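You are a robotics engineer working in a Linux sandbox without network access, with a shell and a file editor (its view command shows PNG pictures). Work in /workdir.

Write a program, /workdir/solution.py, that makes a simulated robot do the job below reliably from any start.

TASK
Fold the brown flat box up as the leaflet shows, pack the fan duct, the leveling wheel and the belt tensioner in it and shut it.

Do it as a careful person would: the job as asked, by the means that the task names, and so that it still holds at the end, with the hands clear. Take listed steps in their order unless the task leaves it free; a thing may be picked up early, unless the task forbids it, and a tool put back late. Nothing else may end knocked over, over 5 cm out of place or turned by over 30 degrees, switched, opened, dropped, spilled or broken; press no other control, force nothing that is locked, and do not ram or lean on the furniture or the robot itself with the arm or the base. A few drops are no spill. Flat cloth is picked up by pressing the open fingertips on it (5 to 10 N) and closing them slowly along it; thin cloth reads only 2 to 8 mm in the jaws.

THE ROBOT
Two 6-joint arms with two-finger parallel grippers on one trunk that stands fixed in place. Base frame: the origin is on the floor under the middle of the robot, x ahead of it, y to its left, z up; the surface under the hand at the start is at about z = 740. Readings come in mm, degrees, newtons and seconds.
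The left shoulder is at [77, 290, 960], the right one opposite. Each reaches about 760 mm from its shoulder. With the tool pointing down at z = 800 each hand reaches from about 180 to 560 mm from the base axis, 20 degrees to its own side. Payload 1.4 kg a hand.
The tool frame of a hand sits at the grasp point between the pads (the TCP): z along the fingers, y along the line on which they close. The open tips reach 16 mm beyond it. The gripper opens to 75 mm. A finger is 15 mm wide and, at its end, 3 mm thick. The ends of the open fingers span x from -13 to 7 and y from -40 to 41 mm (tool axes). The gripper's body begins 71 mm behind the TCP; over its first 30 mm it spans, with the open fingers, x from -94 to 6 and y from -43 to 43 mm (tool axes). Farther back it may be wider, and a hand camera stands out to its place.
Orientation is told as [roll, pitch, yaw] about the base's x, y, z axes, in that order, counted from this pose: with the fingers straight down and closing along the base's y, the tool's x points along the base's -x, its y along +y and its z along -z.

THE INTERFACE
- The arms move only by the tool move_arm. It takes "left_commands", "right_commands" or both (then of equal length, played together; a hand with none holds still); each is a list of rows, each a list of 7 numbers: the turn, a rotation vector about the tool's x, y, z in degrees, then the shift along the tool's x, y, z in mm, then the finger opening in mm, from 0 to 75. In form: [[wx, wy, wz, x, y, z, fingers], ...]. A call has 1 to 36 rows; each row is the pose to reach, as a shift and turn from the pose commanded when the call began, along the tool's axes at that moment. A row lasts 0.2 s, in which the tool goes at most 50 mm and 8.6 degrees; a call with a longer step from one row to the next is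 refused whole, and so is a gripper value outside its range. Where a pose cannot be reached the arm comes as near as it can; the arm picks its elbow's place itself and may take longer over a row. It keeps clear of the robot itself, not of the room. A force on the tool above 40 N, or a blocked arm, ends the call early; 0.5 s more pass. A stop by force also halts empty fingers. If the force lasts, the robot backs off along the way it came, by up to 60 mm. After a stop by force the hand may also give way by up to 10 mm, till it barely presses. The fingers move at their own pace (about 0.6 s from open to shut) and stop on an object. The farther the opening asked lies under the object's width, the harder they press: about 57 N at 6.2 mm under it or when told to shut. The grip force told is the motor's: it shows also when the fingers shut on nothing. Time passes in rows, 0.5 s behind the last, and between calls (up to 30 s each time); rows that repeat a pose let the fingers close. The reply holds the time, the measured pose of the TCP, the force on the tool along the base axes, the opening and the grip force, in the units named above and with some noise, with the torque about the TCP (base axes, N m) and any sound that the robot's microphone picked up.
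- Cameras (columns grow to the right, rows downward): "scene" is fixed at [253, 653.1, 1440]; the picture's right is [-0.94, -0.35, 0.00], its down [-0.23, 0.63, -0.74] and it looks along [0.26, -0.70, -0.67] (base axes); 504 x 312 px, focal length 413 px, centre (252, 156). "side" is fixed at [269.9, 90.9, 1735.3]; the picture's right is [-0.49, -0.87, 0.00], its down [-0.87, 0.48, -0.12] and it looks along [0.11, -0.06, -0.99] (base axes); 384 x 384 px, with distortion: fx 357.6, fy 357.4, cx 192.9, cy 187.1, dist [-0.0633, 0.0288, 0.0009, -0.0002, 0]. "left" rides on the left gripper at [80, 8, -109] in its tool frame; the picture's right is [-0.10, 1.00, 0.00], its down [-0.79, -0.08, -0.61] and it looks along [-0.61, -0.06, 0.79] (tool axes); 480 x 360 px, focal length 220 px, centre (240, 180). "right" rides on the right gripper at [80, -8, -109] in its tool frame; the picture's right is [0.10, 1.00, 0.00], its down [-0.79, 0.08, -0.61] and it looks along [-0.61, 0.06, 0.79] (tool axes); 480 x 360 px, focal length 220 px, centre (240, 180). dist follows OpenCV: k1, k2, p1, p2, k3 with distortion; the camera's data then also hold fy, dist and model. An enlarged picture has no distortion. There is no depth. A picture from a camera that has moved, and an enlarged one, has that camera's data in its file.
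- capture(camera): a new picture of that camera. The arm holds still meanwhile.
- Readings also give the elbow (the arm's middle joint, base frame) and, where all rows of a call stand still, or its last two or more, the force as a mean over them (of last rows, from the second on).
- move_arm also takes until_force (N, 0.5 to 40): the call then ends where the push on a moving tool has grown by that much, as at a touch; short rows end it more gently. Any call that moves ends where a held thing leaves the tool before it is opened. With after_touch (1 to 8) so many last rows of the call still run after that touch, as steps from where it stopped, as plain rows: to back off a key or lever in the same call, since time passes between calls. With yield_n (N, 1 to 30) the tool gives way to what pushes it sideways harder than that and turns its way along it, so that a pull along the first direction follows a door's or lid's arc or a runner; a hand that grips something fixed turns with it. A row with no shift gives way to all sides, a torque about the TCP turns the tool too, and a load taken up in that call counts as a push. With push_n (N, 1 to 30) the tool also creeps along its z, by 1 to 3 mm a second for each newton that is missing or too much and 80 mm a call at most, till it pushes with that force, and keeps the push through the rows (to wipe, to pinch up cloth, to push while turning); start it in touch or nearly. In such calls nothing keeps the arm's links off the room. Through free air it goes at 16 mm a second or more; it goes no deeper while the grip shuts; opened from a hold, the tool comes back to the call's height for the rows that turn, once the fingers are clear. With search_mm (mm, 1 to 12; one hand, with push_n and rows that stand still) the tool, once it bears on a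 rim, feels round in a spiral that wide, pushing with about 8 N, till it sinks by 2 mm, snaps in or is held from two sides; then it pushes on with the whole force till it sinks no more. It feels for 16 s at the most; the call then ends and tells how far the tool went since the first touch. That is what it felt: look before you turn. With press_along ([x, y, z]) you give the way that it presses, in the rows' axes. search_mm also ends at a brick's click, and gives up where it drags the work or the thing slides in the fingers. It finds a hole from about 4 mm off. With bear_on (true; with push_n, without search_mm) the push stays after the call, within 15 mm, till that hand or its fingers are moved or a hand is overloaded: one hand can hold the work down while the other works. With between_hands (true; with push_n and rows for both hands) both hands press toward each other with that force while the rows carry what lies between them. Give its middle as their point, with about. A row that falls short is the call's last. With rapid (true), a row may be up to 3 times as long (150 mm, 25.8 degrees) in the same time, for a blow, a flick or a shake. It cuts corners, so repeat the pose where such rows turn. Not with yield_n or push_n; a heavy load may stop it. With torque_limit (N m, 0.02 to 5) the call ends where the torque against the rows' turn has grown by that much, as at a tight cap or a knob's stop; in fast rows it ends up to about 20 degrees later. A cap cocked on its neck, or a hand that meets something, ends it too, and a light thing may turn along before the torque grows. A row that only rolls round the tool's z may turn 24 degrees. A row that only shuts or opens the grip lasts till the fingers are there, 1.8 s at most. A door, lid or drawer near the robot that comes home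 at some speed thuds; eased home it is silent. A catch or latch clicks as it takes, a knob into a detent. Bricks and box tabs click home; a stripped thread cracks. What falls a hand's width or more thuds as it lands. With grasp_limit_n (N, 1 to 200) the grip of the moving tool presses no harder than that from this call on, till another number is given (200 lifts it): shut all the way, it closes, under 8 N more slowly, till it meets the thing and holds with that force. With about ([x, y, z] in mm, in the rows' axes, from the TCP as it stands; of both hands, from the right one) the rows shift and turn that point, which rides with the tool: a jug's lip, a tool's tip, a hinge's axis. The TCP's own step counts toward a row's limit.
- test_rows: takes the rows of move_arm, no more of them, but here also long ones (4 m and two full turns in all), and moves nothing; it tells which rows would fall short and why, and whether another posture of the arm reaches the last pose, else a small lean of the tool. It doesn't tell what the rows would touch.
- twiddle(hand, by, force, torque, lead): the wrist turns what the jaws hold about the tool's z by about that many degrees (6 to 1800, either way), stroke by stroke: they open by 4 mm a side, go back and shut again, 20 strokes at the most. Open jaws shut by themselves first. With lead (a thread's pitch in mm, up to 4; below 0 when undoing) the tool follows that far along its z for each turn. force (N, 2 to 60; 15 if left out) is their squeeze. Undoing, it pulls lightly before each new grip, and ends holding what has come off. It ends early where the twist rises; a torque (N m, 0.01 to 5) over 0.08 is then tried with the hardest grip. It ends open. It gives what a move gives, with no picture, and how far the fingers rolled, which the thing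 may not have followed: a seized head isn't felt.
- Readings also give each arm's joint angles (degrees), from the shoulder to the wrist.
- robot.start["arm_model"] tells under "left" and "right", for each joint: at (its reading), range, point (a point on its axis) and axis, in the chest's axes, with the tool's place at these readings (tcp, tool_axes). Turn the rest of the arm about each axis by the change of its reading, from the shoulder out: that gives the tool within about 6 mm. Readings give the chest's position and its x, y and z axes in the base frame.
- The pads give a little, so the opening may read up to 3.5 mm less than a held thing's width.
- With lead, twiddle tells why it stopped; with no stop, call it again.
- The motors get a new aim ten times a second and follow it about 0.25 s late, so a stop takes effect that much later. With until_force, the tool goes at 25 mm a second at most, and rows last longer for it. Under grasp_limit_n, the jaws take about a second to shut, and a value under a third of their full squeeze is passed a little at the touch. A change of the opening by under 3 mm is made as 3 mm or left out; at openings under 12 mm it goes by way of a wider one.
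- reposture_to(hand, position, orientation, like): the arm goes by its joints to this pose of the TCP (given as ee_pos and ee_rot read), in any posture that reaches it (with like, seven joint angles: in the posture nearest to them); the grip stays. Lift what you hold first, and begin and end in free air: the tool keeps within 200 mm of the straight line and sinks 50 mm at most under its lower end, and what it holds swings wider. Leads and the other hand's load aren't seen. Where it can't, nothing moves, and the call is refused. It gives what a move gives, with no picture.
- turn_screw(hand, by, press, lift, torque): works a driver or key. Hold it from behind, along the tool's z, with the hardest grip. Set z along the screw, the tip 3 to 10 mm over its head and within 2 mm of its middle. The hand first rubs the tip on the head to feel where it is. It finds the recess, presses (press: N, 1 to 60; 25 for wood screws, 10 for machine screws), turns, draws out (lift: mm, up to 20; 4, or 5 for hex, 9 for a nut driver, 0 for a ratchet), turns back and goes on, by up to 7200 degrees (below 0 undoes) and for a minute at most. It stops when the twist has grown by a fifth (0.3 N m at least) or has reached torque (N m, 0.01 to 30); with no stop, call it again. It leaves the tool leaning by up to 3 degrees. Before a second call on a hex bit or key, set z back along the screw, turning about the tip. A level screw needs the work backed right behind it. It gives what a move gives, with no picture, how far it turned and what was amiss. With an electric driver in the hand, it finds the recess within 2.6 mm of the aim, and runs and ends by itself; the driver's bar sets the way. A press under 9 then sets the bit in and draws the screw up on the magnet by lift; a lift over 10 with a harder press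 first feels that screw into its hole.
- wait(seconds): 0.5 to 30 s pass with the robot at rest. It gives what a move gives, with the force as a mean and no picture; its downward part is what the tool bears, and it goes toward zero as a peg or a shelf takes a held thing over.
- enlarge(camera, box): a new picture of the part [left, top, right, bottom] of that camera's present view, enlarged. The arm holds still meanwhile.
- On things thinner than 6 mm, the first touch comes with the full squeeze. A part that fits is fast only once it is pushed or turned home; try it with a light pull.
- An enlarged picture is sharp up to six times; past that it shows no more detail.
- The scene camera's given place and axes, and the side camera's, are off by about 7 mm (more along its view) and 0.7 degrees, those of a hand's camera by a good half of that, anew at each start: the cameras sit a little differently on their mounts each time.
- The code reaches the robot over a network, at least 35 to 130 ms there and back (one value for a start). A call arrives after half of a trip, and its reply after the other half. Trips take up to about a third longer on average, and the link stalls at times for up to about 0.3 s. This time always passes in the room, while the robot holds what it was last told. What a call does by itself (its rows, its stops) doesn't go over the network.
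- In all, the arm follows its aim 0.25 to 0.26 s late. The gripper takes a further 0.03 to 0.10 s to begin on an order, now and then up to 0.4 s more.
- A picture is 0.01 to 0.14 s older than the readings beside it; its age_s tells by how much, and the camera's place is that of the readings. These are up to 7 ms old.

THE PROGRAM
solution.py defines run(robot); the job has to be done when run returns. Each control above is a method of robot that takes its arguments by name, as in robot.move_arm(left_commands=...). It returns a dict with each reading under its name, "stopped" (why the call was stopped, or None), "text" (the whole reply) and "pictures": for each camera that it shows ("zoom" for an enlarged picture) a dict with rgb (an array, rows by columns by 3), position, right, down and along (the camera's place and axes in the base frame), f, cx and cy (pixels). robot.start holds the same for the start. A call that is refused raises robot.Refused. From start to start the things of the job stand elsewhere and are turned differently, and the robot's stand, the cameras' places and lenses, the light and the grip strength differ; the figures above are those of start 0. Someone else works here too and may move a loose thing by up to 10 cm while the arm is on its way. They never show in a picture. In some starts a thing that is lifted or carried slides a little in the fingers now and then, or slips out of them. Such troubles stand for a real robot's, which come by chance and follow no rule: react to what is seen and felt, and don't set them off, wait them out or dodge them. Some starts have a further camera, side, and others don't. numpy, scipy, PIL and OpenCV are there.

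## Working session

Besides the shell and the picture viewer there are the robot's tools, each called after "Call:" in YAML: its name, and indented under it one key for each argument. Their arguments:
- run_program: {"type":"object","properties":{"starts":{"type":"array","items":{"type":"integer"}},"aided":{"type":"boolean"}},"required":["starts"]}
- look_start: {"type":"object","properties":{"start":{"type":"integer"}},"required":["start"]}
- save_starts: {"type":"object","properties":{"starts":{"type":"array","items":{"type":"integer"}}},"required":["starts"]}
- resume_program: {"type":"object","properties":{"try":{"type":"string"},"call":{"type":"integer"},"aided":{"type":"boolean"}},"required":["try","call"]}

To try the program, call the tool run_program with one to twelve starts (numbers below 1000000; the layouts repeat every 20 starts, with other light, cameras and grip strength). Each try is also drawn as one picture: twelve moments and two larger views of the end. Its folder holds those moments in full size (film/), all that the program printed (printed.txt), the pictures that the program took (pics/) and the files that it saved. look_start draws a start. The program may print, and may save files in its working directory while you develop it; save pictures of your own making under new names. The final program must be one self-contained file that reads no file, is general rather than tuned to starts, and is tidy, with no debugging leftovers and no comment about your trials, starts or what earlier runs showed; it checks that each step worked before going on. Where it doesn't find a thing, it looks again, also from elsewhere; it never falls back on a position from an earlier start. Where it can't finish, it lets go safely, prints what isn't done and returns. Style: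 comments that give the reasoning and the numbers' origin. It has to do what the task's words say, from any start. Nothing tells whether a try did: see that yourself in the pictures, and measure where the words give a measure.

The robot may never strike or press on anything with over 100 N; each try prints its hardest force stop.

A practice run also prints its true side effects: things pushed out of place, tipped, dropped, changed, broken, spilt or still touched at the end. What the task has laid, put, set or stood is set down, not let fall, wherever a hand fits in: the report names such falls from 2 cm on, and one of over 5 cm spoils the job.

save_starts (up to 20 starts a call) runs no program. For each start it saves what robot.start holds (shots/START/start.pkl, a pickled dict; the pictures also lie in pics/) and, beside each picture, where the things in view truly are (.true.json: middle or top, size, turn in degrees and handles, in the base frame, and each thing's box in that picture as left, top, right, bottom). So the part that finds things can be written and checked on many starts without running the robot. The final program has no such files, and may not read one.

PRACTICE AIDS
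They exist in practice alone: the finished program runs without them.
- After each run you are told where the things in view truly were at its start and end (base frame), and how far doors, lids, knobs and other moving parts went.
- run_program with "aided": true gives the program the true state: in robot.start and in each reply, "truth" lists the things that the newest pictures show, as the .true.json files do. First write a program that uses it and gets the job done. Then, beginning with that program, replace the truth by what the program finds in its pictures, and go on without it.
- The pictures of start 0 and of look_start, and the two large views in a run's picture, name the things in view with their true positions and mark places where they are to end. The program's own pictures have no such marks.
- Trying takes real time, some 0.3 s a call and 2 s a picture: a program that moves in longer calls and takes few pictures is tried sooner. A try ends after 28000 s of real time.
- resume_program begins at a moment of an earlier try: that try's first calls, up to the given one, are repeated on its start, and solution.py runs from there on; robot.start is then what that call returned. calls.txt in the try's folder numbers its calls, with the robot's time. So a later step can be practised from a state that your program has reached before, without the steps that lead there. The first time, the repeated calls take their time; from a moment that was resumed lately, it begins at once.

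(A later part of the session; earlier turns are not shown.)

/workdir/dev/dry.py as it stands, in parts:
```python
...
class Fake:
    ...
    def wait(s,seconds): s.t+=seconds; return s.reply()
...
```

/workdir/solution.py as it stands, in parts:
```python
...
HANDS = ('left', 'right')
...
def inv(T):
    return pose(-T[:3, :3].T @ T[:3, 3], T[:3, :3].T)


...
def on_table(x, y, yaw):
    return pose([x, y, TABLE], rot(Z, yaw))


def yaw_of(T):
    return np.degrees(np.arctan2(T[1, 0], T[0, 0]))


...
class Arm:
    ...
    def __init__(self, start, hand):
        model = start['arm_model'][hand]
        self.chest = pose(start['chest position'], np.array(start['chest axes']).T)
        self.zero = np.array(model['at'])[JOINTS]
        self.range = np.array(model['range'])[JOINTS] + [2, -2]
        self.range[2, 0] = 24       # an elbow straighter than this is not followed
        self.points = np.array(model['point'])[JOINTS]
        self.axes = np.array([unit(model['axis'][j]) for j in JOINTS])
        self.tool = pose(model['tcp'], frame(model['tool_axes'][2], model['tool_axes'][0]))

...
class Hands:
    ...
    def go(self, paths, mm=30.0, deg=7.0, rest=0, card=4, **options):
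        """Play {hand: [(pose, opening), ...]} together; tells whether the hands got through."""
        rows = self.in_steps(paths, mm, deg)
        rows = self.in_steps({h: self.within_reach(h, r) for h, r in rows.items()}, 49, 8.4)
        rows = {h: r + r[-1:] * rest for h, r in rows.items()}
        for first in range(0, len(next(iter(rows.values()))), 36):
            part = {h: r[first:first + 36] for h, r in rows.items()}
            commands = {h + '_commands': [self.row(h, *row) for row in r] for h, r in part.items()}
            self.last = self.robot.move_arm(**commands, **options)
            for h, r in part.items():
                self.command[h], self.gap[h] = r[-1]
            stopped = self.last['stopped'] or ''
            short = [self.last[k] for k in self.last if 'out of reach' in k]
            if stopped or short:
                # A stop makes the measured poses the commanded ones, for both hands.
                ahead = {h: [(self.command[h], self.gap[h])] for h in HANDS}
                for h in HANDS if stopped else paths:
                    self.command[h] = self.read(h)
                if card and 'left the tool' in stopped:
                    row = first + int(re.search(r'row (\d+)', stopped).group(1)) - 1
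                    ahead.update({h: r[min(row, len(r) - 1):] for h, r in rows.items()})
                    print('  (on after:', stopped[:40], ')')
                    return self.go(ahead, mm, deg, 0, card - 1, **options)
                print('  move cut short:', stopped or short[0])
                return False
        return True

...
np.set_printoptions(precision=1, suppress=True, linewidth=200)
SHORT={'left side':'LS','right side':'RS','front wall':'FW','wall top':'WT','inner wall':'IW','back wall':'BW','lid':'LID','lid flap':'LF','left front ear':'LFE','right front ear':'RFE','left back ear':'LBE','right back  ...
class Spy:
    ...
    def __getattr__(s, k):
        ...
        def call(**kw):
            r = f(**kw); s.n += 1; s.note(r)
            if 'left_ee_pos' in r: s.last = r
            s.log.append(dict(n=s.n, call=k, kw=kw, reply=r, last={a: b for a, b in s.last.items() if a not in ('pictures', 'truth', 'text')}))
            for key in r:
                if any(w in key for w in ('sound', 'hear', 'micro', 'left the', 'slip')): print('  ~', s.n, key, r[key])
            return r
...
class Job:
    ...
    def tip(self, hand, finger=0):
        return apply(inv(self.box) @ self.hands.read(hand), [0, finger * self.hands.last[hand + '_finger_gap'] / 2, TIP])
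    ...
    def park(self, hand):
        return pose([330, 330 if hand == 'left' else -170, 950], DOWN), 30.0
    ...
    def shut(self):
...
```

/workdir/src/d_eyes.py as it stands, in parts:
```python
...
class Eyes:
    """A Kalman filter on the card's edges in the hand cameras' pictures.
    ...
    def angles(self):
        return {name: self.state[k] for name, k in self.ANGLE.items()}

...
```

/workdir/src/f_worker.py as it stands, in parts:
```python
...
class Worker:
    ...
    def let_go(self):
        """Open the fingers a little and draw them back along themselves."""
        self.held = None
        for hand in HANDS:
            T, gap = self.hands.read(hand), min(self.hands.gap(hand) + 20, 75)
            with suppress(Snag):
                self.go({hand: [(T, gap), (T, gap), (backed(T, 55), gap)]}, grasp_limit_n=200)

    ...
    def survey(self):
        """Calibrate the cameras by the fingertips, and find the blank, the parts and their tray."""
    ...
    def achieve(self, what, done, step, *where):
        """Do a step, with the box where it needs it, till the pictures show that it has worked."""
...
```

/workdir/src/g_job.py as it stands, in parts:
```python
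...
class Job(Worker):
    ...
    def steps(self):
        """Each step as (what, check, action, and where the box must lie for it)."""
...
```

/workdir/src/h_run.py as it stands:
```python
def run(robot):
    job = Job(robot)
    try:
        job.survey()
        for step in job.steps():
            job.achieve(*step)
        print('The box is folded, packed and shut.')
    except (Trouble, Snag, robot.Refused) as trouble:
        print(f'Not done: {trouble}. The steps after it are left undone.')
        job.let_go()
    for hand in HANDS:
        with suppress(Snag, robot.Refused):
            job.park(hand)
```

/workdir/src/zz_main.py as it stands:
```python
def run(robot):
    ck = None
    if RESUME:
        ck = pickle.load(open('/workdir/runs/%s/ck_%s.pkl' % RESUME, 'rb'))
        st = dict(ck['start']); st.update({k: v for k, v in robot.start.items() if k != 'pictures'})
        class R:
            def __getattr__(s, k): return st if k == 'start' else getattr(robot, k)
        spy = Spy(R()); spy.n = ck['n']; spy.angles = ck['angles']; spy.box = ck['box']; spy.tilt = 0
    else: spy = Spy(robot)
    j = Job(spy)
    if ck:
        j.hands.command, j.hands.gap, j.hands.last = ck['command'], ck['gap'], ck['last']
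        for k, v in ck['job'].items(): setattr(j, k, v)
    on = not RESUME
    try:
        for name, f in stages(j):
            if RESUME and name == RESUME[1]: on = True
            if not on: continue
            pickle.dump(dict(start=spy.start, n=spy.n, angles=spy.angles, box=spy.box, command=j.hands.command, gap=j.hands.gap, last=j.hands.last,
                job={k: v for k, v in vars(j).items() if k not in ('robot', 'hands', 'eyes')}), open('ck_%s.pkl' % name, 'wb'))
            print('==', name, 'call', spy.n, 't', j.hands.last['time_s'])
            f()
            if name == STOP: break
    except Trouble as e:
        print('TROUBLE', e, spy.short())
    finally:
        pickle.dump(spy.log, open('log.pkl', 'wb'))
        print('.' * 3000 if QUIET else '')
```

```bash
cd /workdir && cat src/g_job.py; cat dev/dry.py dev/vis.py dev/sub.py
```

```text
# ---------------------------------------------------------------- the job
# Creases spring back: a fold keeps a third of its angle if that is small, and 0.6 of it if it is large and held
# for some seconds. So each is bent far beyond its mark. A crease yields at about 1.7 N mm for each mm of its
# length; that gives the moments below.

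HOLD = 24.0     # N with which one hand keeps the blank from sliding while the other pushes on an edge
LOCKED = {'front wall': 89, 'wall top': 85, 'inner wall': 94,
          'left side': 89, 'right side': 89, 'left front ear': 90, 'right front ear': 90}


class Job(Worker):
    """The steps of the leaflet. Coordinates are in the box frame."""
    seatings = 0

    def outcomes(self, name, angles, *also):
        """Note the angles that a crease may be left at, and the creases that may change a little with it."""
        self.cases = [{name: a, **{other: self.angles()[other] for other in also}} for a in angles]

    # ---- sides

    def start_side(self, other):
        """Give a side crease a first bend, so that a finger gets under its edge.

        No finger gets under flat card. So this side is held down, and the other hand presses on the opposite
        edge and lifts it by friction: the whole blank hinges up on the held side's crease.
        """
        hand = OTHER[other]
        s, name = SIDE[hand], other + ' side'
        holder = self.holder(other, [0, -s * 96], -s * Y, 25, 0)

        def finger(y, z, force=NO_FORCE):
            return self.aim(hand, [0, s * y, z], leaning(s * Y, 12), np.multiply(force, [1, s, 1]), 50, s)

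        def arc(a, press=12):
            (c, n), lift = cos_sin(a), 1 + min(0.12 * a, 2)
            return finger(-86 + 206 * c, 1 + 206 * n, [0, -press * c - lift * n, -press * n + lift * c])
        self.approach(**{other: lambda: holder(70), hand: lambda: finger(140, 70)})
        self.outcomes(name, (18, 3), hand + ' side')
        self.go({other: self.landing(holder, HOLD), hand: [finger(138, 14), finger(138, 6), finger(138, -1, -4 * Z)]})
        self.go({other: [holder(CARD, HOLD), holder(CARD, HOLD, 4 * s * Y)],
                 hand: [finger(124, -1, [0, -4, -4]), finger(120, -1, [0, -12, -4])]}, mm=12)
        self.go({hand: [arc(a) for a in np.linspace(0, 50, 10)]}, mm=12)
        self.wait(3)
        self.go({hand: [arc(a) for a in (40, 30, 20)] + [arc(12, 3), finger(140, 55)]}, mm=25)
        self.go({other: [holder(8), holder(70)], hand: [finger(140, 70)]})
        self.look(slack=12)

    def side_up(self, hand):
        """Slip the shut fingers under a side, and push it up and far over while the bottom is held."""
        s, other, name = SIDE[hand], OTHER[hand], hand + ' side'
        holder = self.holder(other, [0, -s * 15], -s * Y, 25, 0)

        def finger(y, z):
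            return self.aim(hand, [0, s * y, z], leaning(s * Y, 33))

        def arc(a):
            R = leaning(s * Y, np.interp(a, [45, 80, 105, 140], [33, 14, 12, 30]))
            moment = np.clip((a - first) / 14, 0, 1) * np.interp(a, [35, 60, 75, 90], [150, 210, 210, 175])
            return bearing(name, {name: a}, name, 43.5, np.interp(a, [100, 135], [27, 31]), R, moment)
        self.approach(**{other: lambda: holder(70), hand: lambda: finger(140, 70)})
        first = self.angles()[name]
        self.outcomes(name, (80, 55, 25), hand + ' front ear', hand + ' back ear')
        self.go({other: self.landing(holder, HOLD) + [holder(CARD, HOLD, 3 * s * Y)],
                 hand: [finger(138, 24)] * 4 + [finger(y, SCOOP) for y in (135, 125, 114)]})
        trim = self.steer(hand, [[arc(a) for a in (min(first + 8, 35), 40, 55, 65, 75)]], 0.8 * Z, mm=10)
        self.steer(hand, [[arc(a) for a in leg] for leg in ((90, 105, 118), (133, 148), (156,))],
                   0.4 * Y + 0.8 * Z, trim, mm=10)
        self.wait(3.5)
        self.go({hand: [finger(70, 30), finger(90, 40), finger(115, 45), finger(115, 70)],
                 other: [holder(CARD, HOLD)]}, mm=25)
        self.go({other: [holder(8), holder(70)]})
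        self.look(slack=5)

    # ---- ears

    def ear_in(self, which, end):
        """Sweep an ear round with the side of the shut fingers: the left hand at the back, the right at the front."""
        name, hand = f'{which} {end} ear', 'left' if end == 'back' else 'right'
        if end == 'back':
            holder = self.holder('right', [-48, 15], -X, 32, -90)
        else:
            holder = self.holder('left', [25, 25], X, 25, -90)
        fingers = np.array([[x, y * (2.3 + 0.17 * d), -d] for d in np.linspace(0, 26, 5)
                            for x in (7, -5 - 1.1 * d) for y in (1, -1)])       # the corners of their last 26 mm

        def arc(a, off=0.0):
            angles = {**self.angles(), name: a}
            inward = panel_frame(name, angles)[:3, 2]
            toward = (X * (10 if end == 'back' else -22) - 12 * inward) * [1, 1, 0]
            R = leaning(toward, np.linalg.norm(toward), 0 if end == 'back' else SIDE[which] * np.clip(a, 0, 75))
            point, force = bending(name, angles, name, 34, CARD / 2 + off, 0 if off else 55 * np.clip(a / 30, 0, 1))
            corners = fingers @ R.T
            foremost = np.average(corners, axis=0, weights=np.exp(corners @ inward / 2))
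            return point - [*foremost[:2], 5], R, force

        def above(a, off):
            tip, R, _ = arc(a, off)
            return self.aim(hand, [*tip[:2], 75], R)
        first = np.clip(self.angles()[name] - 10, 0, 40)
        self.approach(**{OTHER[hand]: lambda: holder(70), hand: lambda: above(first, 12)})
        self.outcomes(name, (84, 50, 10), which + ' side')
        self.go({OTHER[hand]: self.landing(holder, 14), hand: [above(first, 12), self.aim(hand, *arc(first, 12))]})
        legs = np.linspace(first, 60, 4), (80, 100, 120), (137, 152)
        self.steer(hand, [[arc(a) for a in leg] for leg in legs], 0.6, mm=14)
        self.wait(3)
        self.go({hand: [self.aim(hand, *arc(140, 10)), above(140, 10)],
                 OTHER[hand]: [holder(CARD, 14), holder(8), holder(70)]}, mm=25)
        self.look(slack=3)

    # ---- front

    def front_edge_height(self):
        return apply(panel_frame('inner wall', self.angles()), [42, 0, -CARD / 2])[2]

    def start_front(self):
        """Press on the inner wall's edge and lift it by friction, so that a finger gets under it afterwards."""
        holder = self.holder('left', [25, 25], X, 25, -90)

        def finger(x, z, push=0.0, lift=0.0):
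            return self.aim('right', [x, 0, z], leaning(-X, 12, -90), [push, 0, lift], 50, -1)
        self.approach(left=lambda: holder(70), right=lambda: finger(-170, 70))
        self.cases = [{'front wall': a / 8, 'wall top': a, 'inner wall': a / 4} for a in (20, 0, 45)]
        self.go({'left': self.landing(holder, HOLD), 'right': [finger(-169, 14), finger(-169, 6), finger(-169, -1, 0, -4)]})
        self.go({'left': [holder(CARD, HOLD), holder(CARD, HOLD, -5 * X)],
                 'right': [finger(-158, -1, 4, -4), finger(-154, -1, 11, -4)]}, mm=12)
        # The edge's own way round the double crease, with a force that turns from pressing on it to lifting it.
        self.go({'right': [finger(-155, 7, 11, 2), finger(-152, 17, 10, 3), finger(-146, 26, 9, 3),
                           finger(-138, 32, 7, 2.5), finger(-130, 36, 5, 2)]}, mm=6)
        self.wait(2.5)
        self.go({'right': [finger(-150, 40), finger(-170, 50), finger(-170, 70)],
                 'left': [holder(CARD, HOLD), holder(8), holder(70)]}, mm=25)
        self.look(slack=5)

    def front_over(self):
        """Raise the front wall, roll the inner wall over the ears, and pinch the two together."""
        holder = self.holder('left', [25, 25], X, 25, -90)

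        def finger(x, z, lean, gap=0.0, press=0.0, y=0.0):
            return self.aim('right', [x, y, z], leaning(-X, lean, -90), -press * Z, gap, 1)

        def rising(a):
            load = np.clip((a - first) / 14, 0, 1)
            angles = {'front wall': a, 'wall top': 8 * load, 'inner wall': 8 * load}
            R = leaning(-X, np.interp(a, [30, 70], [33, 20]), -90)
            return *bearing('front wall', angles, 'inner wall', 42, 26, R, 230 * load), 0, 1

        def rolling(a, gap, lean):
            """One finger rolls the inner wall while the other, opening, stays outside and backs the front wall."""
            P = panel_frame('inner wall', {'front wall': 90, 'wall top': a / 2, 'inner wall': a / 2})
            force = np.maximum(P[:3, 2] * 8 * min(a / 28, 1), [0, -8, -8])
            return apply(P, [28, 0, -2.5]) - [1.5, 0, 1.5], leaning(-X, lean, -90), force, gap, 1
        self.approach(left=lambda: holder(70), right=lambda: finger(-172, 70, 33))
        first = self.angles()['front wall']
        self.cases = [LOCKED] + [{**{name: self.angles()[name] for name in LOCKED}, 'front wall': a, 'wall top': b,
                                  'inner wall': b / 2} for a, b in ((60, 60), (45, 25), (10, 20))]
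        self.go({'left': self.landing(holder, HOLD) + [holder(CARD, HOLD, -3 * X)],
                 'right': [finger(-170, 24, 33)] * 4 + [finger(x, SCOOP, 33) for x in (-167, -158, -149)]})
        legs = (min(first + 6, 24), 30), (45, 60), (75, 88)
        trim = self.steer('right', [[rising(a) for a in leg] for leg in legs], 0.8, mm=10)
        legs = (((25, 0, 20), (40, 10, 20)), ((55, 25, 20), (70, 45, 18)),
                ((85, 58, 16), (100, 58, 14)), ((110, 45, 12), (120, 36, 8)))
        y = self.steer('right', [[rolling(*v) for v in leg] for leg in legs], 0.8, trim, mm=8, deg=3, rest=1)[1]
        for row in (finger(-37, 23, 4, 31, 8, y), finger(-37, 11, 2, 31, 4, y), finger(-64, 11, 2, 0, 0, y)):
            self.go({'right': [row]}, mm=6, deg=3, rest=2)
        # As the pinch eases, the fingers slide down the walls and wipe the tabs toward their slots.
        for squeeze, z, press in ((25, 11, 4), (12, 8, 8), (8, 5, 10), (8, 3, 12)):
            self.go({'right': [finger(-64, z, 2, 0, press, y)]}, mm=6, rest=3, grasp_limit_n=squeeze)
        self.go({'right': [finger(-53, 8, 2, 20, 0, y)]}, rest=2, grasp_limit_n=200)
        self.go({'right': [finger(-48, 15, 2, 30), finger(-48, 85, 2, 30)],
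                 'left': [holder(CARD, HOLD), holder(8), holder(70)]}, mm=20)
        self.look(slack=5)

    def seat_tabs(self):
        """Press on the wall's top over both tabs till they click home."""
        def fingers(z, press=0.0):
            return self.aim('left', [-63, 0, z], leaning(X, 0, 180), -press * Z, 75)
        self.park('right')
        self.approach(left=lambda: fingers(100))
        self.cases = [LOCKED, {'front wall': 60, 'wall top': 60, 'inner wall': 30}]
        self.go({'left': [fingers(56), fingers(50)]}, rest=1)
        for press in (8, 16, 26):
            self.go({'left': [fingers(46, press - 4), fingers(46, press)]}, rest=2)
        self.go({'left': [fingers(52), fingers(110)]})
        self.look(['left'], slack=3)

    def lock_front(self):
        if self.front_edge_height() < 10.5 and self.angles()['front wall'] < 30:
            self.start_front()
        if self.angles()['front wall'] < 82:
            self.hands.clicks = self.seatings = 0
            self.front_over()
        if self.angles()['front wall'] >= 82:
            self.seat_tabs()
            self.seatings += 1

    def front_locked(self):
        """The wall stands, and both tabs have clicked; or, unheard, it has stayed up through three seatings."""
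        return self.angles()['front wall'] >= 82 and self.seatings >= (1 if self.hands.clicks >= 2 else 3)

    # ---- back wall and lid

    def back_wall_up(self, place):
        """Tip the box up by its front wall, over the back crease: the lid stays on the table and bends up on it."""
        grip = tip_at([-63.2, 0, 22], leaning(Y, 15, -90))
        self.clear_away()
        self.take(grip)
        self.slide(grip, 0, [self.cleared(place, BOX_ROOM)], BOX_ROOM)
        self.outcomes('back wall', (36, 15), 'lid')

        def tipped(a):
            hinge = pose([0, 0, -3 * min(a / 20, 1)]) @ inv(folded({'back wall': a})['back wall'])
            return self.at('left', hinge @ grip, 0)
        level = self.eyes.tool('left')
        try:
            self.go({'left': [tipped(a) for a in np.linspace(0, 84, 10)]}, mm=25, rest=1)
            self.wait(4)
        finally:        # whatever happens, the box is set down before it is let go
            reached = apart(level, self.eyes.tool('left'))[1]
            self.go({'left': [tipped(a) for a in np.linspace(reached, 0, 9)[1:]]}, mm=25, rest=1)
        self.release(slack=8)

    def pinch(self, hand, name, tip, toward, flip):
        """Rows for a hand that holds a panel by its faces, with its tips at a point of the blank, from a side."""
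        side = unit([*toward, 0])
        grip = tip_at([*tip, CARD / 2], frame(-side, flip * np.cross(Z, side)))

        def row(angles={}, back=0.0, gap=0.0):
            return self.at(hand, folded({**self.angles(), **angles})[name] @ backed(grip, back), gap)
        return row

    def twist(self, hand, pinch, peak, rest, seconds):
        """Bend a pinched panel to the peak angles, hold it, ease it back to about where it will rest, and let go."""
        def ramp(a, b, count):
            return [pinch({name: a[name] + s * (b[name] - a[name]) for name in b}) for s in np.linspace(0, 1, count)[1:]]
        self.go({hand: ramp(self.angles(), peak, 11)}, rest=1)
        self.wait(seconds)
        self.go({hand: ramp(peak, rest, 5) + [pinch(rest, gap=28)] * 2 + [pinch(rest, 60, 28)]}, mm=25)

    def wing_in(self, which, place):
        """The left hand turns the box so that the right one can roll a wing over, from the lid's free end."""
        s, name = SIDE[which], which + ' lid wing'
        pinch = self.pinch('right', name, (203, s * 103), (0.966, s * 0.26), -s)
        if self.held is None:
            self.clear_away()
        self.carry(self.cleared(place, BOX_ROOM), BOX_ROOM)
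        self.approach(right=lambda: pinch(back=55, gap=45))
        self.outcomes(name, (90, 55, 10), 'back wall', 'lid', 'lid flap')
        self.go({'right': [pinch(gap=45), pinch()]}, mm=25, rest=2)
        self.twist('right', pinch, {name: 165, 'back wall': 41}, {name: 92, 'back wall': 39}, 5)
        self.look(['right'], slack=6)

    def flap_in(self):
        """Fold the flap to about 62 degrees. Short of square, it presses on the front wall and holds the lid shut."""
        holder = self.holder('right', [-15, 10], [-1, 0.3, 0], 28, -90)
        pinch = self.pinch('left', 'lid flap', (248, 0), (1, 0), 1)
        self.approach(left=lambda: pinch(back=55, gap=45))
        self.approach(right=lambda: holder(70))
        self.outcomes('lid flap', (62, 30, 0), 'back wall', 'lid')
        self.go({'right': self.landing(holder, 16)})
        self.go({'left': [pinch(gap=45), pinch()]}, mm=25, rest=2)
        self.twist('left', pinch, {'back wall': 16, 'lid': 0, 'lid flap': 116},
                   {'back wall': 33, 'lid': 0, 'lid flap': 62}, 3)
        self.go({'right': [holder(8), holder(70)]})
        self.look(slack=4)

    # ---- packing

    def packed(self, name):
        """Whether a part lies on the bottom, out of the way of the wings and the flap."""
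        low, high = np.percentile(apply(inv(self.eyes.box()) @ self.places[name], PARTS[name].shape), (0, 100), axis=0)
        return low[0] > -50 and high[0] < 68 and low[1] > -74 and high[1] < 74 and low[2] < 13

    def pack(self, name):
        """Take a part across its width and set it down in its berth. The hand leans alike at both ends."""
        part, world, shoulder = PARTS[name], np.eye(4), self.hands.arm['right'].shoulder
        self.park('left')
        for _ in range(5):
            place = self.places[name]
            tip, berth = apply(place, [*part.grip, 4]), apply(self.eyes.box(), [*part.berth[:2], 0])
            heading = np.degrees(np.arctan2(*(tip - shoulder)[1::-1]))
            yaw = heading if name == 'leveling wheel' else heading + (yaw_of(place) - heading + 90) % 180 - 90
            # The arm reaches 480 mm with upright fingers and 4.6 mm more for each degree; 15 degrees clear the back.
            lean = np.clip((max(np.linalg.norm((p - shoulder)[:2]) for p in (tip, berth)) - 455) / 4.6, 15, 38)
            R = rot(Z, yaw) @ leaning(-X, lean)
            if self.hovering(tip_at(tip + 70 * Z, R), name):
                break
        else:
            raise Snag(f'the {name} does not show clearly')
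        tip = apply(self.places[name], [*part.grip, 4])
        offset = rot(Z, yaw_of(self.places[name]) - yaw + part.berth[2]) @ [*part.grip, 0]

        def source(z, gap):
            return self.at('right', tip_at(tip + z * Z, R), gap, box=world)

        def target(z, gap, shift=NO_FORCE):
            spot = offset + shift + [*part.berth[:2], CARD + 4 + z]
            return self.aim('right', spot, rot(Z, part.berth[2]) @ leaning(-X, lean), gap=gap)
        self.go({'right': [source(25, 75), source(0, 75)]}, mm=20, rest=1)
        self.go({'right': [source(0, 0)]}, rest=3, grasp_limit_n=30)
        self.go({'right': [source(28, 0)]}, mm=15)
        if self.hands.gap('right') < 12:
            raise Snag(f'the {name} is not in the fingers')
        try:
            # It travels low, and rises over the 46 mm wall only 130 mm before its berth.
            self.go({'right': [target(56, 0, 130 * unit(apply(inv(self.eyes.box()), tip) * [1, 1, 0])), target(56, 0)]})
            self.look(['right'])
            self.go({'right': [target(56, 0), target(15, 0), target(-1.5, 0)]}, mm=12, rest=1)
        except Snag:
            T = self.hands.read('right')
            self.go({'right': [(pose([*T[:2, 3], TABLE + TIP + 6], T[:3, :3]), 0)]}, mm=10, until_force=6)
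            raise
        gap = self.hands.gap('right') + 12
        self.go({'right': [target(-1.5, gap)] * 2 + [target(30, gap), target(85, 75)]}, mm=20, grasp_limit_n=200)
        self.look(['right'], slack=3)
        self.find_part(name)

    def hovering(self, T, name):
        """Look at a part from the pose T; tells whether it lies where it was last seen, and all in view."""
        self.travel(right=self.at('right', T, 75, box=np.eye(4)))
        last, found = self.places[name], part_in(self.eyes, self.eyes.snap('right')[0], name)
        if not found:
            self.find_part(name)
            return False
        self.places[name], whole = found
        turned = 0 if name == 'leveling wheel' else abs((yaw_of(inv(last) @ found[0]) + 90) % 180 - 90)
        return whole and apart(last, found[0])[0] < 15 and turned < 10

    # ---- shutting

    def lid_shut(self):
        angles = self.angles()
        return angles['back wall'] > 78 and angles['back wall'] + angles['lid'] > 172

    def shut(self):
        """The left hand brings the lid down, and the right fingers, standing on the front wall, guide its flap in."""
        def heel(x, z, lean, press=0.0):
            """The right fingertips, by the corner on which they stand."""
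            R = leaning(-X, lean, 180)
            return self.aim('right', [x, 0, z] + 5 * R[:, 0], R, -press * Z, 55)

        def corner(wall, lid, back=0.0, up=0.0, push=0.0):
            """The left fingers behind the lid's free end."""
            end = apply(panel_frame('lid', {'back wall': wall, 'lid': lid}), [123, 0, 0])
            return self.aim('left', end + [7 + back, 0, up - 22], leaning(X, 8, -90), -push * X)

        def face(wall, lid, push, r=65, lean=57):
            """The left fingertips on the lid's outer face."""
            P = panel_frame('lid', {'back wall': wall, 'lid': lid})
            return self.aim('left', apply(P, [r, 0, -2]), leaning(X, lean, -90), push * P[:3, 2])
        self.park('left')
        x = -63.5
        self.approach(right=lambda: heel(x, 85, 36))
        for attempt in range(3):
            self.go({'right': [heel(x, 53, 36), heel(x, 48, 36)] + [heel(x, 46, 36, f) for f in (4, 10, 16)]}, rest=1)
            self.look(['right'], slack=2)
            miss = -60.5 - self.tip('right')[0]      # there the heel stands 3.5 mm inside the wall's outer face
            if abs(miss) < 1.7 or attempt == 2:
                break
            x += np.clip(miss, -6, 6)
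        wall, lid = self.angles()['back wall'], self.angles()['lid']
        self.approach(left=lambda: corner(wall, lid, 18, 60))
        self.cases = [{'back wall': a, 'lid': b, 'lid flap': c}
                      for a, b, c in ((88, 94, 86), (80, 72, 65), (60, 45, 65), (48, 15, 62))]
        self.go({'left': [corner(wall, lid, 18), corner(wall, lid)]
                 + [corner(wall + (75 - wall) * s, lid + max(12 - lid, 0) * s, push=2) for s in np.linspace(0.2, 1, 5)]},
                mm=20)
        self.go({'left': [face(85, 20, 2, 105, 15), face(90, 30, 2, 90, 25), face(90, 45, 2.5, 75, 42), face(90, 64, 3)]},
                mm=15)
        # The flap's edge now lies on the right fingers. As they straighten up, they push it over the inside.
        self.go({'right': [heel(x, 46, lean, 16) for lean in (31, 24, 17, 8)]}, deg=3, rest=1)
        for lid, push in ((74, 5), (82, 8)):
            self.go({'left': [face(90, lid, push)]}, mm=4, rest=1)
        self.go({'right': [heel(x, 46, 8, 8), heel(x, 47, 12), heel(x - 10, 53, 18), heel(x - 45, 85, 30)]}, mm=10)
        if self.tip('left')[2] < 57:        # a flap that stands on the wall keeps the tip at 62 mm
            for lid, push in ((88, 8), (92, 14)):
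                self.go({'left': [face(90, lid, push)]}, mm=3, rest=2)
            self.wait(3)
            self.go({'left': [face(90, 92, 7)]}, mm=4)
        self.go({'left': [face(90, lid, 0) for lid in (84, 72, 50)]}, mm=5)
        self.go({'left': [(pose([0, 0, 90]) @ self.hands.command['left'][0], 0)]})
        self.wait(5)
        self.look(slack=4)

    # ---- all of it

    def steps(self):
        """Each step as (what, check, action, and where the box must lie for it)."""
        def over(name, angle):
            return lambda: self.angles()[name] > angle
        # The box comes 100 mm nearer at most, for a far blank means a far table edge.
        flat = (max(328, self.eyes.state[0] - 100), 120, 0), FLAT_ROOM
        turned, last = ((356, 160, 78), FRONT_ROOM), ((370, 135, 108), BOX_ROOM)
        for h in HANDS:
            yield f'start the {h} side', over(h + ' side', 13), partial(self.start_side, h), *flat
        for h in HANDS:
            yield f'fold the {h} side up', over(h + ' side', 68), partial(self.side_up, h), *flat
        for end in ('back', 'front'):
            for h in HANDS[::-1]:
                yield f'fold the {h} {end} ear in', over(f'{h} {end} ear', 68), partial(self.ear_in, h, end), *turned
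        yield 'start the front wall', lambda: self.front_edge_height() > 10.5, self.start_front, *turned
        yield 'lock the front wall', self.front_locked, self.lock_front, *turned
        self.eyes.lock(LOCKED)
        yield 'fold the back wall up', over('back wall', 27), partial(self.back_wall_up, (355, 140, 90))
        for h, place in zip(HANDS, ((420, 260, 242), (455, 250, 266))):
            yield f'fold the {h} wing in', over(h + ' lid wing', 82), partial(self.wing_in, h, place)
        yield 'fold the flap in', over('lid flap', 46), self.flap_in, *last
        for name in PARTS:
            yield f'pack the {name}', partial(self.packed, name), partial(self.pack, name), *last
        yield 'shut the lid', self.lid_shut, self.shut, *last
import pickle, sys, json, time, traceback, glob
for f in sorted(glob.glob('/workdir/src/[a-h]_*.py')): exec(compile(open(f).read(),f.split('/')[-1],'exec'))
src=open('/workdir/dev/plan.py').read(); src=src[src.index('np.set_print'):].replace('def apart(','def gap_between(')
exec(src)
class Fake:
    Refused=RuntimeError
    def __init__(s,start):
        s.start=start; s.state=dict(start); s.job=None; s.n=0; s.t=0; s.notes={}; s.pics=0; s.step='survey'
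        s.q={h:np.array(s.state[h+'_joint angles'])[JOINTS] for h in HANDS}
        s.T={h:pose(s.state[h+'_ee_pos'],(lambda r:rot(Z,r[2])@rot(Y,r[1])@rot(X,r[0])@DOWN)(s.state[h+'_ee_rot'])) for h in HANDS}
        s.g={h:s.state[h+'_finger_gap'] for h in HANDS}; s.arm={h:Arm(start,h) for h in HANDS}
    def note(s,k,v,f=max):
        fr=[x for x in traceback.extract_stack() if x.filename.startswith(('g_','f_')) and x.name not in('achieve','steer','travel','approach','at','aim','<lambda>')]
        w=(s.step,'%s:%d'%(fr[-1].name,fr[-1].lineno) if fr else '',k); s.notes[w]=f(s.notes.get(w,v),v)
    def move_arm(s,left_commands=None,right_commands=None,**k):
        s.n+=1; cmd={h:c for h,c in zip(HANDS,(left_commands,right_commands)) if c}; T0=dict(s.T); n=len(next(iter(cmd.values()))); s.t+=.2*n+.6
        free=any(x.name=='travel' for x in traceback.extract_stack())
        for i in range(n):
            for h,c in cmd.items():
                T=T0[h]@pose(c[i][3:6],turn(c[i][:3])); d=apart(s.T[h],T)
                if d[0]>50.01 or d[1]>8.6: s.note('STEP',1)
                s.T[h],s.g[h]=T,c[i][6]; q,e=s.arm[h].solve(T,s.q[h])
                if np.abs(q-s.q[h]).max()>30: s.note(h[0]+' jump',np.abs(q-s.q[h]).max())
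                s.q[h]=q
                if e>2: s.note(h[0]+' IK',e)
            if i%2 and i<n-1: continue
            for h in cmd:
                for x in hits(s.T[h],s.g[h],s.job.eyes.box(),s.job.angles(),m=0):
                    if (free and s.step!='survey' and x!='slab') or x in('mast','base'): s.note(h[0]+' hits '+x,1)
                d=slab(apply(s.T[h],HULL[min(HULL,key=lambda g:abs(g-s.g[h]))]))
                if d<25: s.note(h[0]+' slab',d+.01,min)
            d=gap_between(*[cloud(h,s.T[h],s.q[h],s.g[h]) for h in HANDS])
            if d<33: s.note('apart',d,min)
        return s.reply()
    def reply(s):
        r=dict(s.state); r['stopped']=None
        for h in HANDS:
            e=Rotation.from_matrix(s.T[h][:3,:3]@DOWN.T).as_euler('xyz',degrees=True)
            r.update({h+'_ee_pos':s.T[h][:3,3],h+'_ee_rot':e,h+'_finger_gap':46 if h=='right' and s.g[h]==0 and 'pack' in s.step else s.g[h],h+'_joint angles':np.insert(s.q[h],2,0),h+'_force':np.zeros(3)})
        r['time_s']=s.t; r['heard']='click click'; return r
    def wait(s,seconds): s.t+=seconds; return s.reply()
def dry(k):
    global part_in,tray_in
    S=pickle.load(open(f'/workdir/shots/{k}/start.pkl','rb')); T={t['name']:t for t in json.load(open(f'/workdir/shots/{k}/pics/000_left.true.json'))['things']}
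    f=Fake(S); j=Job(f); f.job=j; E=j.eyes; P={n:pose([*T[n]['centre'][:2],744],rot(Z,T[n]['yaw']+90)) for n in PARTS}
    tray=apply(P['leveling wheel'],[(x,y,0) for x in range(-130,131,10) for y in range(-65,66,10)])[:,:2]
    def snap(*h): f.pics+=len(h); E.pictures=list(h); return E.pictures
    def look(hands,cases=({},),slack=1,stray=None):
        snap(*hands)
        if stray and stray[1]==180: b=T['brown flat box']; E.state[:3]=[*b['centre'][:2],b['yaw']+90]
        for n,a in cases[0].items(): E.state[E.ANGLE[n]]=a
        if slack==3 and f.step.startswith('pack') and f.g['right']==75 and hands==['right']: n=f.step[9:]; P[n]=E.box()@pose([*PARTS[n].berth[:2],3])
        return True
    E.snap=snap; E.look=look; E.calibrate=lambda h:True
    part_in=lambda e,p,n:(P[n],True); tray_in=lambda *a:tray
    def pushing(s,T,force):
        G=s.forward(s.posture(T))[0]; d=apart(G,T)
        if d[0]>3 or d[1]>4: f.note('lr'[int(s.shoulder[1]<0)]+' clamp',complex(round(d[0]),round(d[1])),lambda a,b:complex(max(a.real,b.real),max(a.imag,b.imag)))
        return G
    Arm.pushing=pushing
    j.survey(); poses=[]
    for step in j.steps():
        f.step=step[0]; j.achieve(*step); p=tuple(E.state[:3].round().astype(int).tolist())
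        if not poses or np.abs(np.subtract(p,poses[-1])).max()>3: poses.append(p)
    print('##',k,'t %.0f calls %d pics %d'%(f.t,f.n,f.pics),poses); last=None; o=''
    for (st,w,key),v in f.notes.items():
        if st!=last: o+='\n  '+st+':'; last=st; lw=None
        if w!=lw: o+=' ['+w+']'; lw=w
        o+=' %s %s;'%(key,'%.0f/%.0f'%(v.real,v.imag) if isinstance(v,complex) else '%.0f'%v if v!=1 else '')
    print(o[1:])
for k in sys.argv[1:]: dry(int(k))
import pickle, time, sys, json
for f in ('a_geo','b_arm','c_box','d_eyes','e_parts'): exec(compile(open('/workdir/src/%s.py'%f).read(),f,'exec'))
np.set_printoptions(precision=1, suppress=True, linewidth=200)
class Rb:
    def __init__(s,start): s.start=start; s.pics=dict(start['pictures'])
    def capture(s,camera): return dict(pictures=s.pics)
def true_box(things):
    d={t['name']:t for t in things}; t=d['brown flat box']; return np.array([*t['centre'][:2],t['yaw']+90])
def draw(E,p,state,text='',k=1):
    im=cv2.resize(p.rgb,None,fx=k,fy=k,interpolation=cv2.INTER_CUBIC); px,n,o,_=E.edges(p,state); off=edge_offsets(p,px,n,o,3)
    for u,oo,f in zip(px,o,off):
        good=abs(f)<2
        cv2.circle(im,tuple((((u+.5)*k-.5)*16).astype(int)),20,((0,255,0) if oo else (0,200,255)) if good else ((255,0,0) if oo else (255,0,255)),-1,cv2.LINE_AA,4)
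    cv2.putText(im,text,(3,im.shape[0]-6),0,.45,(255,255,0),1,cv2.LINE_AA); return im
def mosaic(tiles,out='v/a.png',cols=4):
    tiles=tiles+[tiles[0]*0]*(-len(tiles)%cols)
    cv2.imwrite('/workdir/'+out,np.vstack([np.hstack(tiles[i:i+cols]) for i in range(0,len(tiles),cols)])[...,::-1])
def sub(p,*pairs):
    p='/workdir/'+p; s=open(p).read()
    for a,b in pairs:
        assert s.count(a)>=1,(p,a); s=s.replace(a,b)
    open(p,'w').write(s)
```

```bash
cd /workdir && mv src/z_dev.py dev/old/z_dev_old.py && mv src/zz_main.py dev/old/zz_main_old.py && cat > src/z_dev.py <<'EOF'


# ================================================================ DEV ONLY
import pickle, sys, time, traceback
np.set_printoptions(precision=1, suppress=True, linewidth=250)
SHORT={'left side':'LS','right side':'RS','front wall':'FW','wall top':'WT','inner wall':'IW','back wall':'BW','lid':'LID','lid flap':'LF','left front ear':'LFE','right front ear':'RFE','left back ear':'LBE','right back ear':'RBE','left lid wing':'LW','right lid wing':'RW'}
DEV=open('dev.txt','w',buffering=1)
def dev(*a): DEV.write(' '.join(str(x) for x in a)+'\n')
_print=print
def print(*a):
    dev('PRINT',*a); _print(*a)
def slim(r): return {a:b for a,b in r.items() if a not in ('pictures','truth','text','arm_model')}
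def i3(v): return '(%s)'%' '.join('%.0f'%x for x in v)
def caller():
    f=sys._getframe(2); out=[]
    while f:
        n=f.f_code.co_name
        if n=='achieve' or n=='run': break
        if n not in ('go','wait','snap','call','<listcomp>','<lambda>','dev_look','dev_part'): out.append('%s:%d'%(n,f.f_lineno))
        f=f.f_back
    return '<'.join(out[:1]+out[1:][-1:])
class Spy:
    def __init__(s, robot, start):
        s.r, s.start, s.Refused = robot, start, robot.Refused
        s.n, s.log, s.angles, s.box, s.things, s.job, s.shown, s.tilt, s.looks = 0, [], {}, None, {}, None, {}, 0, []
        s.note(robot.start); s.last = robot.start; s.caps={}
    def note(s, r):
        s.fresh = []
        for t in r.get('truth') or []:
            s.things[t['name']] = t
            if 'now' in t and t['name'][15:] in SHORT: s.angles[t['name'][15:]] = t['now']; s.fresh.append(t['name'][15:])
            if t['name'] == 'brown flat box': s.box = on_table(*t['centre'][:2], t['yaw'] + 90); s.tilt = t['tilt']
    def changes(s):
        o=''
        if s.box is not None:
            b=np.r_[s.box[:2,3],yaw_of(s.box),s.tilt]
            if np.abs(b-s.shown.get('box',0)).max()>0.9: o+=' box%s'%i3(b); s.shown['box']=b
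        for k in s.fresh:
            if abs(s.angles[k]-s.shown.get(k,0))>1.9: o+=' %s %.0f'%(SHORT[k],s.angles[k]); s.shown[k]=s.angles[k]
        for k in PARTS:
            if k in s.things:
                t=s.things[k]; b=np.r_[t['centre'],t['yaw']+90,t['tilt']]
                if np.abs(b-s.shown.get(k,0)).max()>1.5: o+=' %s%s'%(k.split()[1],i3(b)); s.shown[k]=b
        return o
    def __getattr__(s, k):
        f = getattr(s.r, k)
        def call(**kw):
            who=caller(); r = f(**kw); s.n += 1; s.note(r); o=''
            if 'left_ee_pos' in r: s.last = r
            if k=='capture': s.caps[kw['camera']]=(s.n,{a:b for a,b in r['pictures'][kw['camera']].items() if a!='rgb'})
            else:
                j=s.job; keep=j.hands.last; j.hands.last=r
                for h in HANDS:
                    if h+'_commands' in kw or (k=='wait' and j.tip(h)[2]<140):
                        o+=' %s%s g%.0f F%s'%(h[0].upper(),i3(j.tip(h)),r[h+'_finger_gap'],i3(j.eyes.box()[:3,:3].T@r[h+'_force']))
                j.hands.last=keep
                for key in r:
                    if key=='heard' or 'out of reach' in key or (key=='stopped' and r[key]): o+=' !!%s: %s'%(key,str(r[key])[:150])
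            c=s.changes()
            s.log.append(dict(n=s.n, call=k, kw=kw, who=who, last=slim(s.last), angles=dict(s.angles), box=s.box, state=s.job.eyes.state.copy()))
            if k!='capture' or c: dev('%3d %3.0f'%(s.n,s.last['time_s']),who,o,'|'+c if c else '')
            return r
        return call
_look,_best,_part=Eyes.look,Eyes.best_fit,part_in
def dev_best(E,*a):
    f=_best(E,*a); E.fits.append(f); return f
def dev_look(E,hands,cases=({},),slack=1.0,stray=(132,48)):
    s=E.robot; E.fits=[]; t=time.process_time()
    rec=dict(hands=list(hands),cases=cases,slack=slack,stray=stray,state=E.state.copy(),spread=E.spread.copy(),locked=set(E.locked),mount=dict(E.mount),last=slim(E.hands.last))
    ok=_look(E,hands,cases,slack,stray)
    rec.update(caps={h:s.caps[h] for h in hands},angles=dict(s.angles),fresh=list(s.fresh),box=s.box,n=s.n,ok=ok,after=E.state.copy(),things={k:s.things.get(k) for k in PARTS}); s.looks.append(rec)
    o=' '.join('[sc %.0f n %.0f sh %.2f su %.0f]'%f[:4] for f in (E.fits[:1]+[max(E.fits[1:],key=lambda f:f.score)] if len(E.fits)>1 else E.fits))
    o+=' at%s'%i3(E.state[:3])
    if s.box is not None:
        d=inv(s.box)@E.box(); o+=' err%s'%i3(np.r_[d[:2,3],yaw_of(d)])
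    for k,a in E.angles().items():
        if k in s.angles and abs(a-s.angles[k])>5 and k in s.fresh or k in cases[0]: o+=' %s %.0f/%.0f'%(SHORT[k],a,s.angles.get(k,np.nan))
    dev('%3d     LOOK'%s.n,''.join(h[0] for h in hands),'' if ok else 'FAILED',o,'%.1fs'%(time.process_time()-t))
    return ok
def dev_part(E,p,name):
    r=_part(E,p,name); s=E.robot; t=s.things.get(name)
    if r:
        o=i3(np.r_[r[0][:3,3],yaw_of(r[0])])
        if t: o+=' true%s'%i3(np.r_[t['centre'],t['yaw']+90])
        if s.box is not None: o+=' inbox%s'%i3((inv(E.box())@r[0])[:3,3])
    dev('%3d     PART'%s.n,p.hand[0],name,o+' whole %d'%r[1] if r else None)
    return r
Eyes.look,Eyes.best_fit,part_in=dev_look,dev_best,dev_part
def run(robot):
    ck=pickle.load(open('/workdir/runs/%s/ck_%s.pkl'%RESUME,'rb')) if RESUME else None
    start=ck['start'] if ck else robot.start
    if not ck: pickle.dump({k:v for k,v in start.items() if k!='text'},open('start.pkl','wb'))
    spy=Spy(robot,start); j=spy.job=Job(spy); H,E=j.hands,j.eyes
    def save(k):
        pickle.dump(dict(start={a:b for a,b in start.items() if a not in('text','truth')},spy={a:getattr(spy,a) for a in ('n','angles','box','things','shown','tilt')},x0=x0,
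            H=dict(last=slim(H.last),command=H.command,clicks=H.clicks),latest={h:H.arm[h].latest for h in HANDS},
            E={a:getattr(E,a) for a in ('state','spread','locked','mount')},
            j={a:b for a,b in vars(j).items() if a not in ('hands','eyes','go','wait','angles')}),open('ck_%d.pkl'%k,'wb'))
    try:
        if ck:
            vars(spy).update(ck['spy']); x0=E.state[0]=ck['x0']
        else:
            j.survey(); x0=E.state[0]; dev('mount',{h:(inv(E.given_mount[h])@E.mount[h])[:3,3] for h in HANDS},'tray',len(j.tray))
        for k,step in enumerate(j.steps()):
            if ck and k<RESUME[1]: continue
            if ck and k==RESUME[1]:
                vars(H).update(ck['H']); vars(E).update(ck['E']); vars(j).update(ck['j'])
                for h in HANDS: H.arm[h].latest=ck['latest'][h]
            save(k); dev('== %d %s (call %d)'%(k,step[0],spy.n))
            j.achieve(*step)
            if k==STOP: break
        else:
            print('The box is folded, packed and shut.')
    except (Trouble, Snag, robot.Refused) as trouble:
        print(f'Not done: {trouble}.')
        j.let_go()
    except Exception:
        print(traceback.format_exc())
    try:
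        for hand in HANDS:
            with suppress(Snag, robot.Refused):
                j.park(hand)
        spy.wait(seconds=2)
    finally:
        dev('END',{SHORT[k]:round(v) for k,v in spy.angles.items()})
        pickle.dump(dict(log=spy.log,looks=spy.looks),open('log.pkl','wb'))
EOF
cat > src/mk.sh <<'EOF'
# usage: mk.sh final | mk.sh RESUME STOP   (RESUME: None or "('try', step)")
cd /workdir/src
if [ "$1" = final ]; then cat [a-h]_*.py > ../solution.py
else (cat [a-g]_*.py z_dev.py; echo "RESUME = $1; STOP = $2") > ../solution.py; fi
python3 -m py_compile ../solution.py
EOF
sh src/mk.sh None None; ls runs | tail -5; ls runs/049_start0 runs/049_start0/pics 2>/dev/null | head -40; df -h /workdir | tail -1; rm dev/cal.pkl
```

```text
049_start1
049_start15
049_start3
049_start5
049_start6
runs/049_start0:
calls.txt
film
film.png
log.pkl
pics
printed.txt
solution.py

runs/049_start0/pics:
000_left.json
000_left.png
000_right.json
000_right.png
000_scene.json
000_scene.png
000_side.json
000_side.png
003_left.json
003_left.png
006_left.json
006_left.png
008_left.json
008_left.png
011_left.json
011_left.png
013_left.json
013_left.png
016_left.json
016_left.png
018_left.json
018_left.png
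020_left.json
020_left.png
023_left.json
023_left.png
025_left.json
025_left.png
030_right.json
030_right.png
/dev/vda        252G  2.6G   79G   4% /
```

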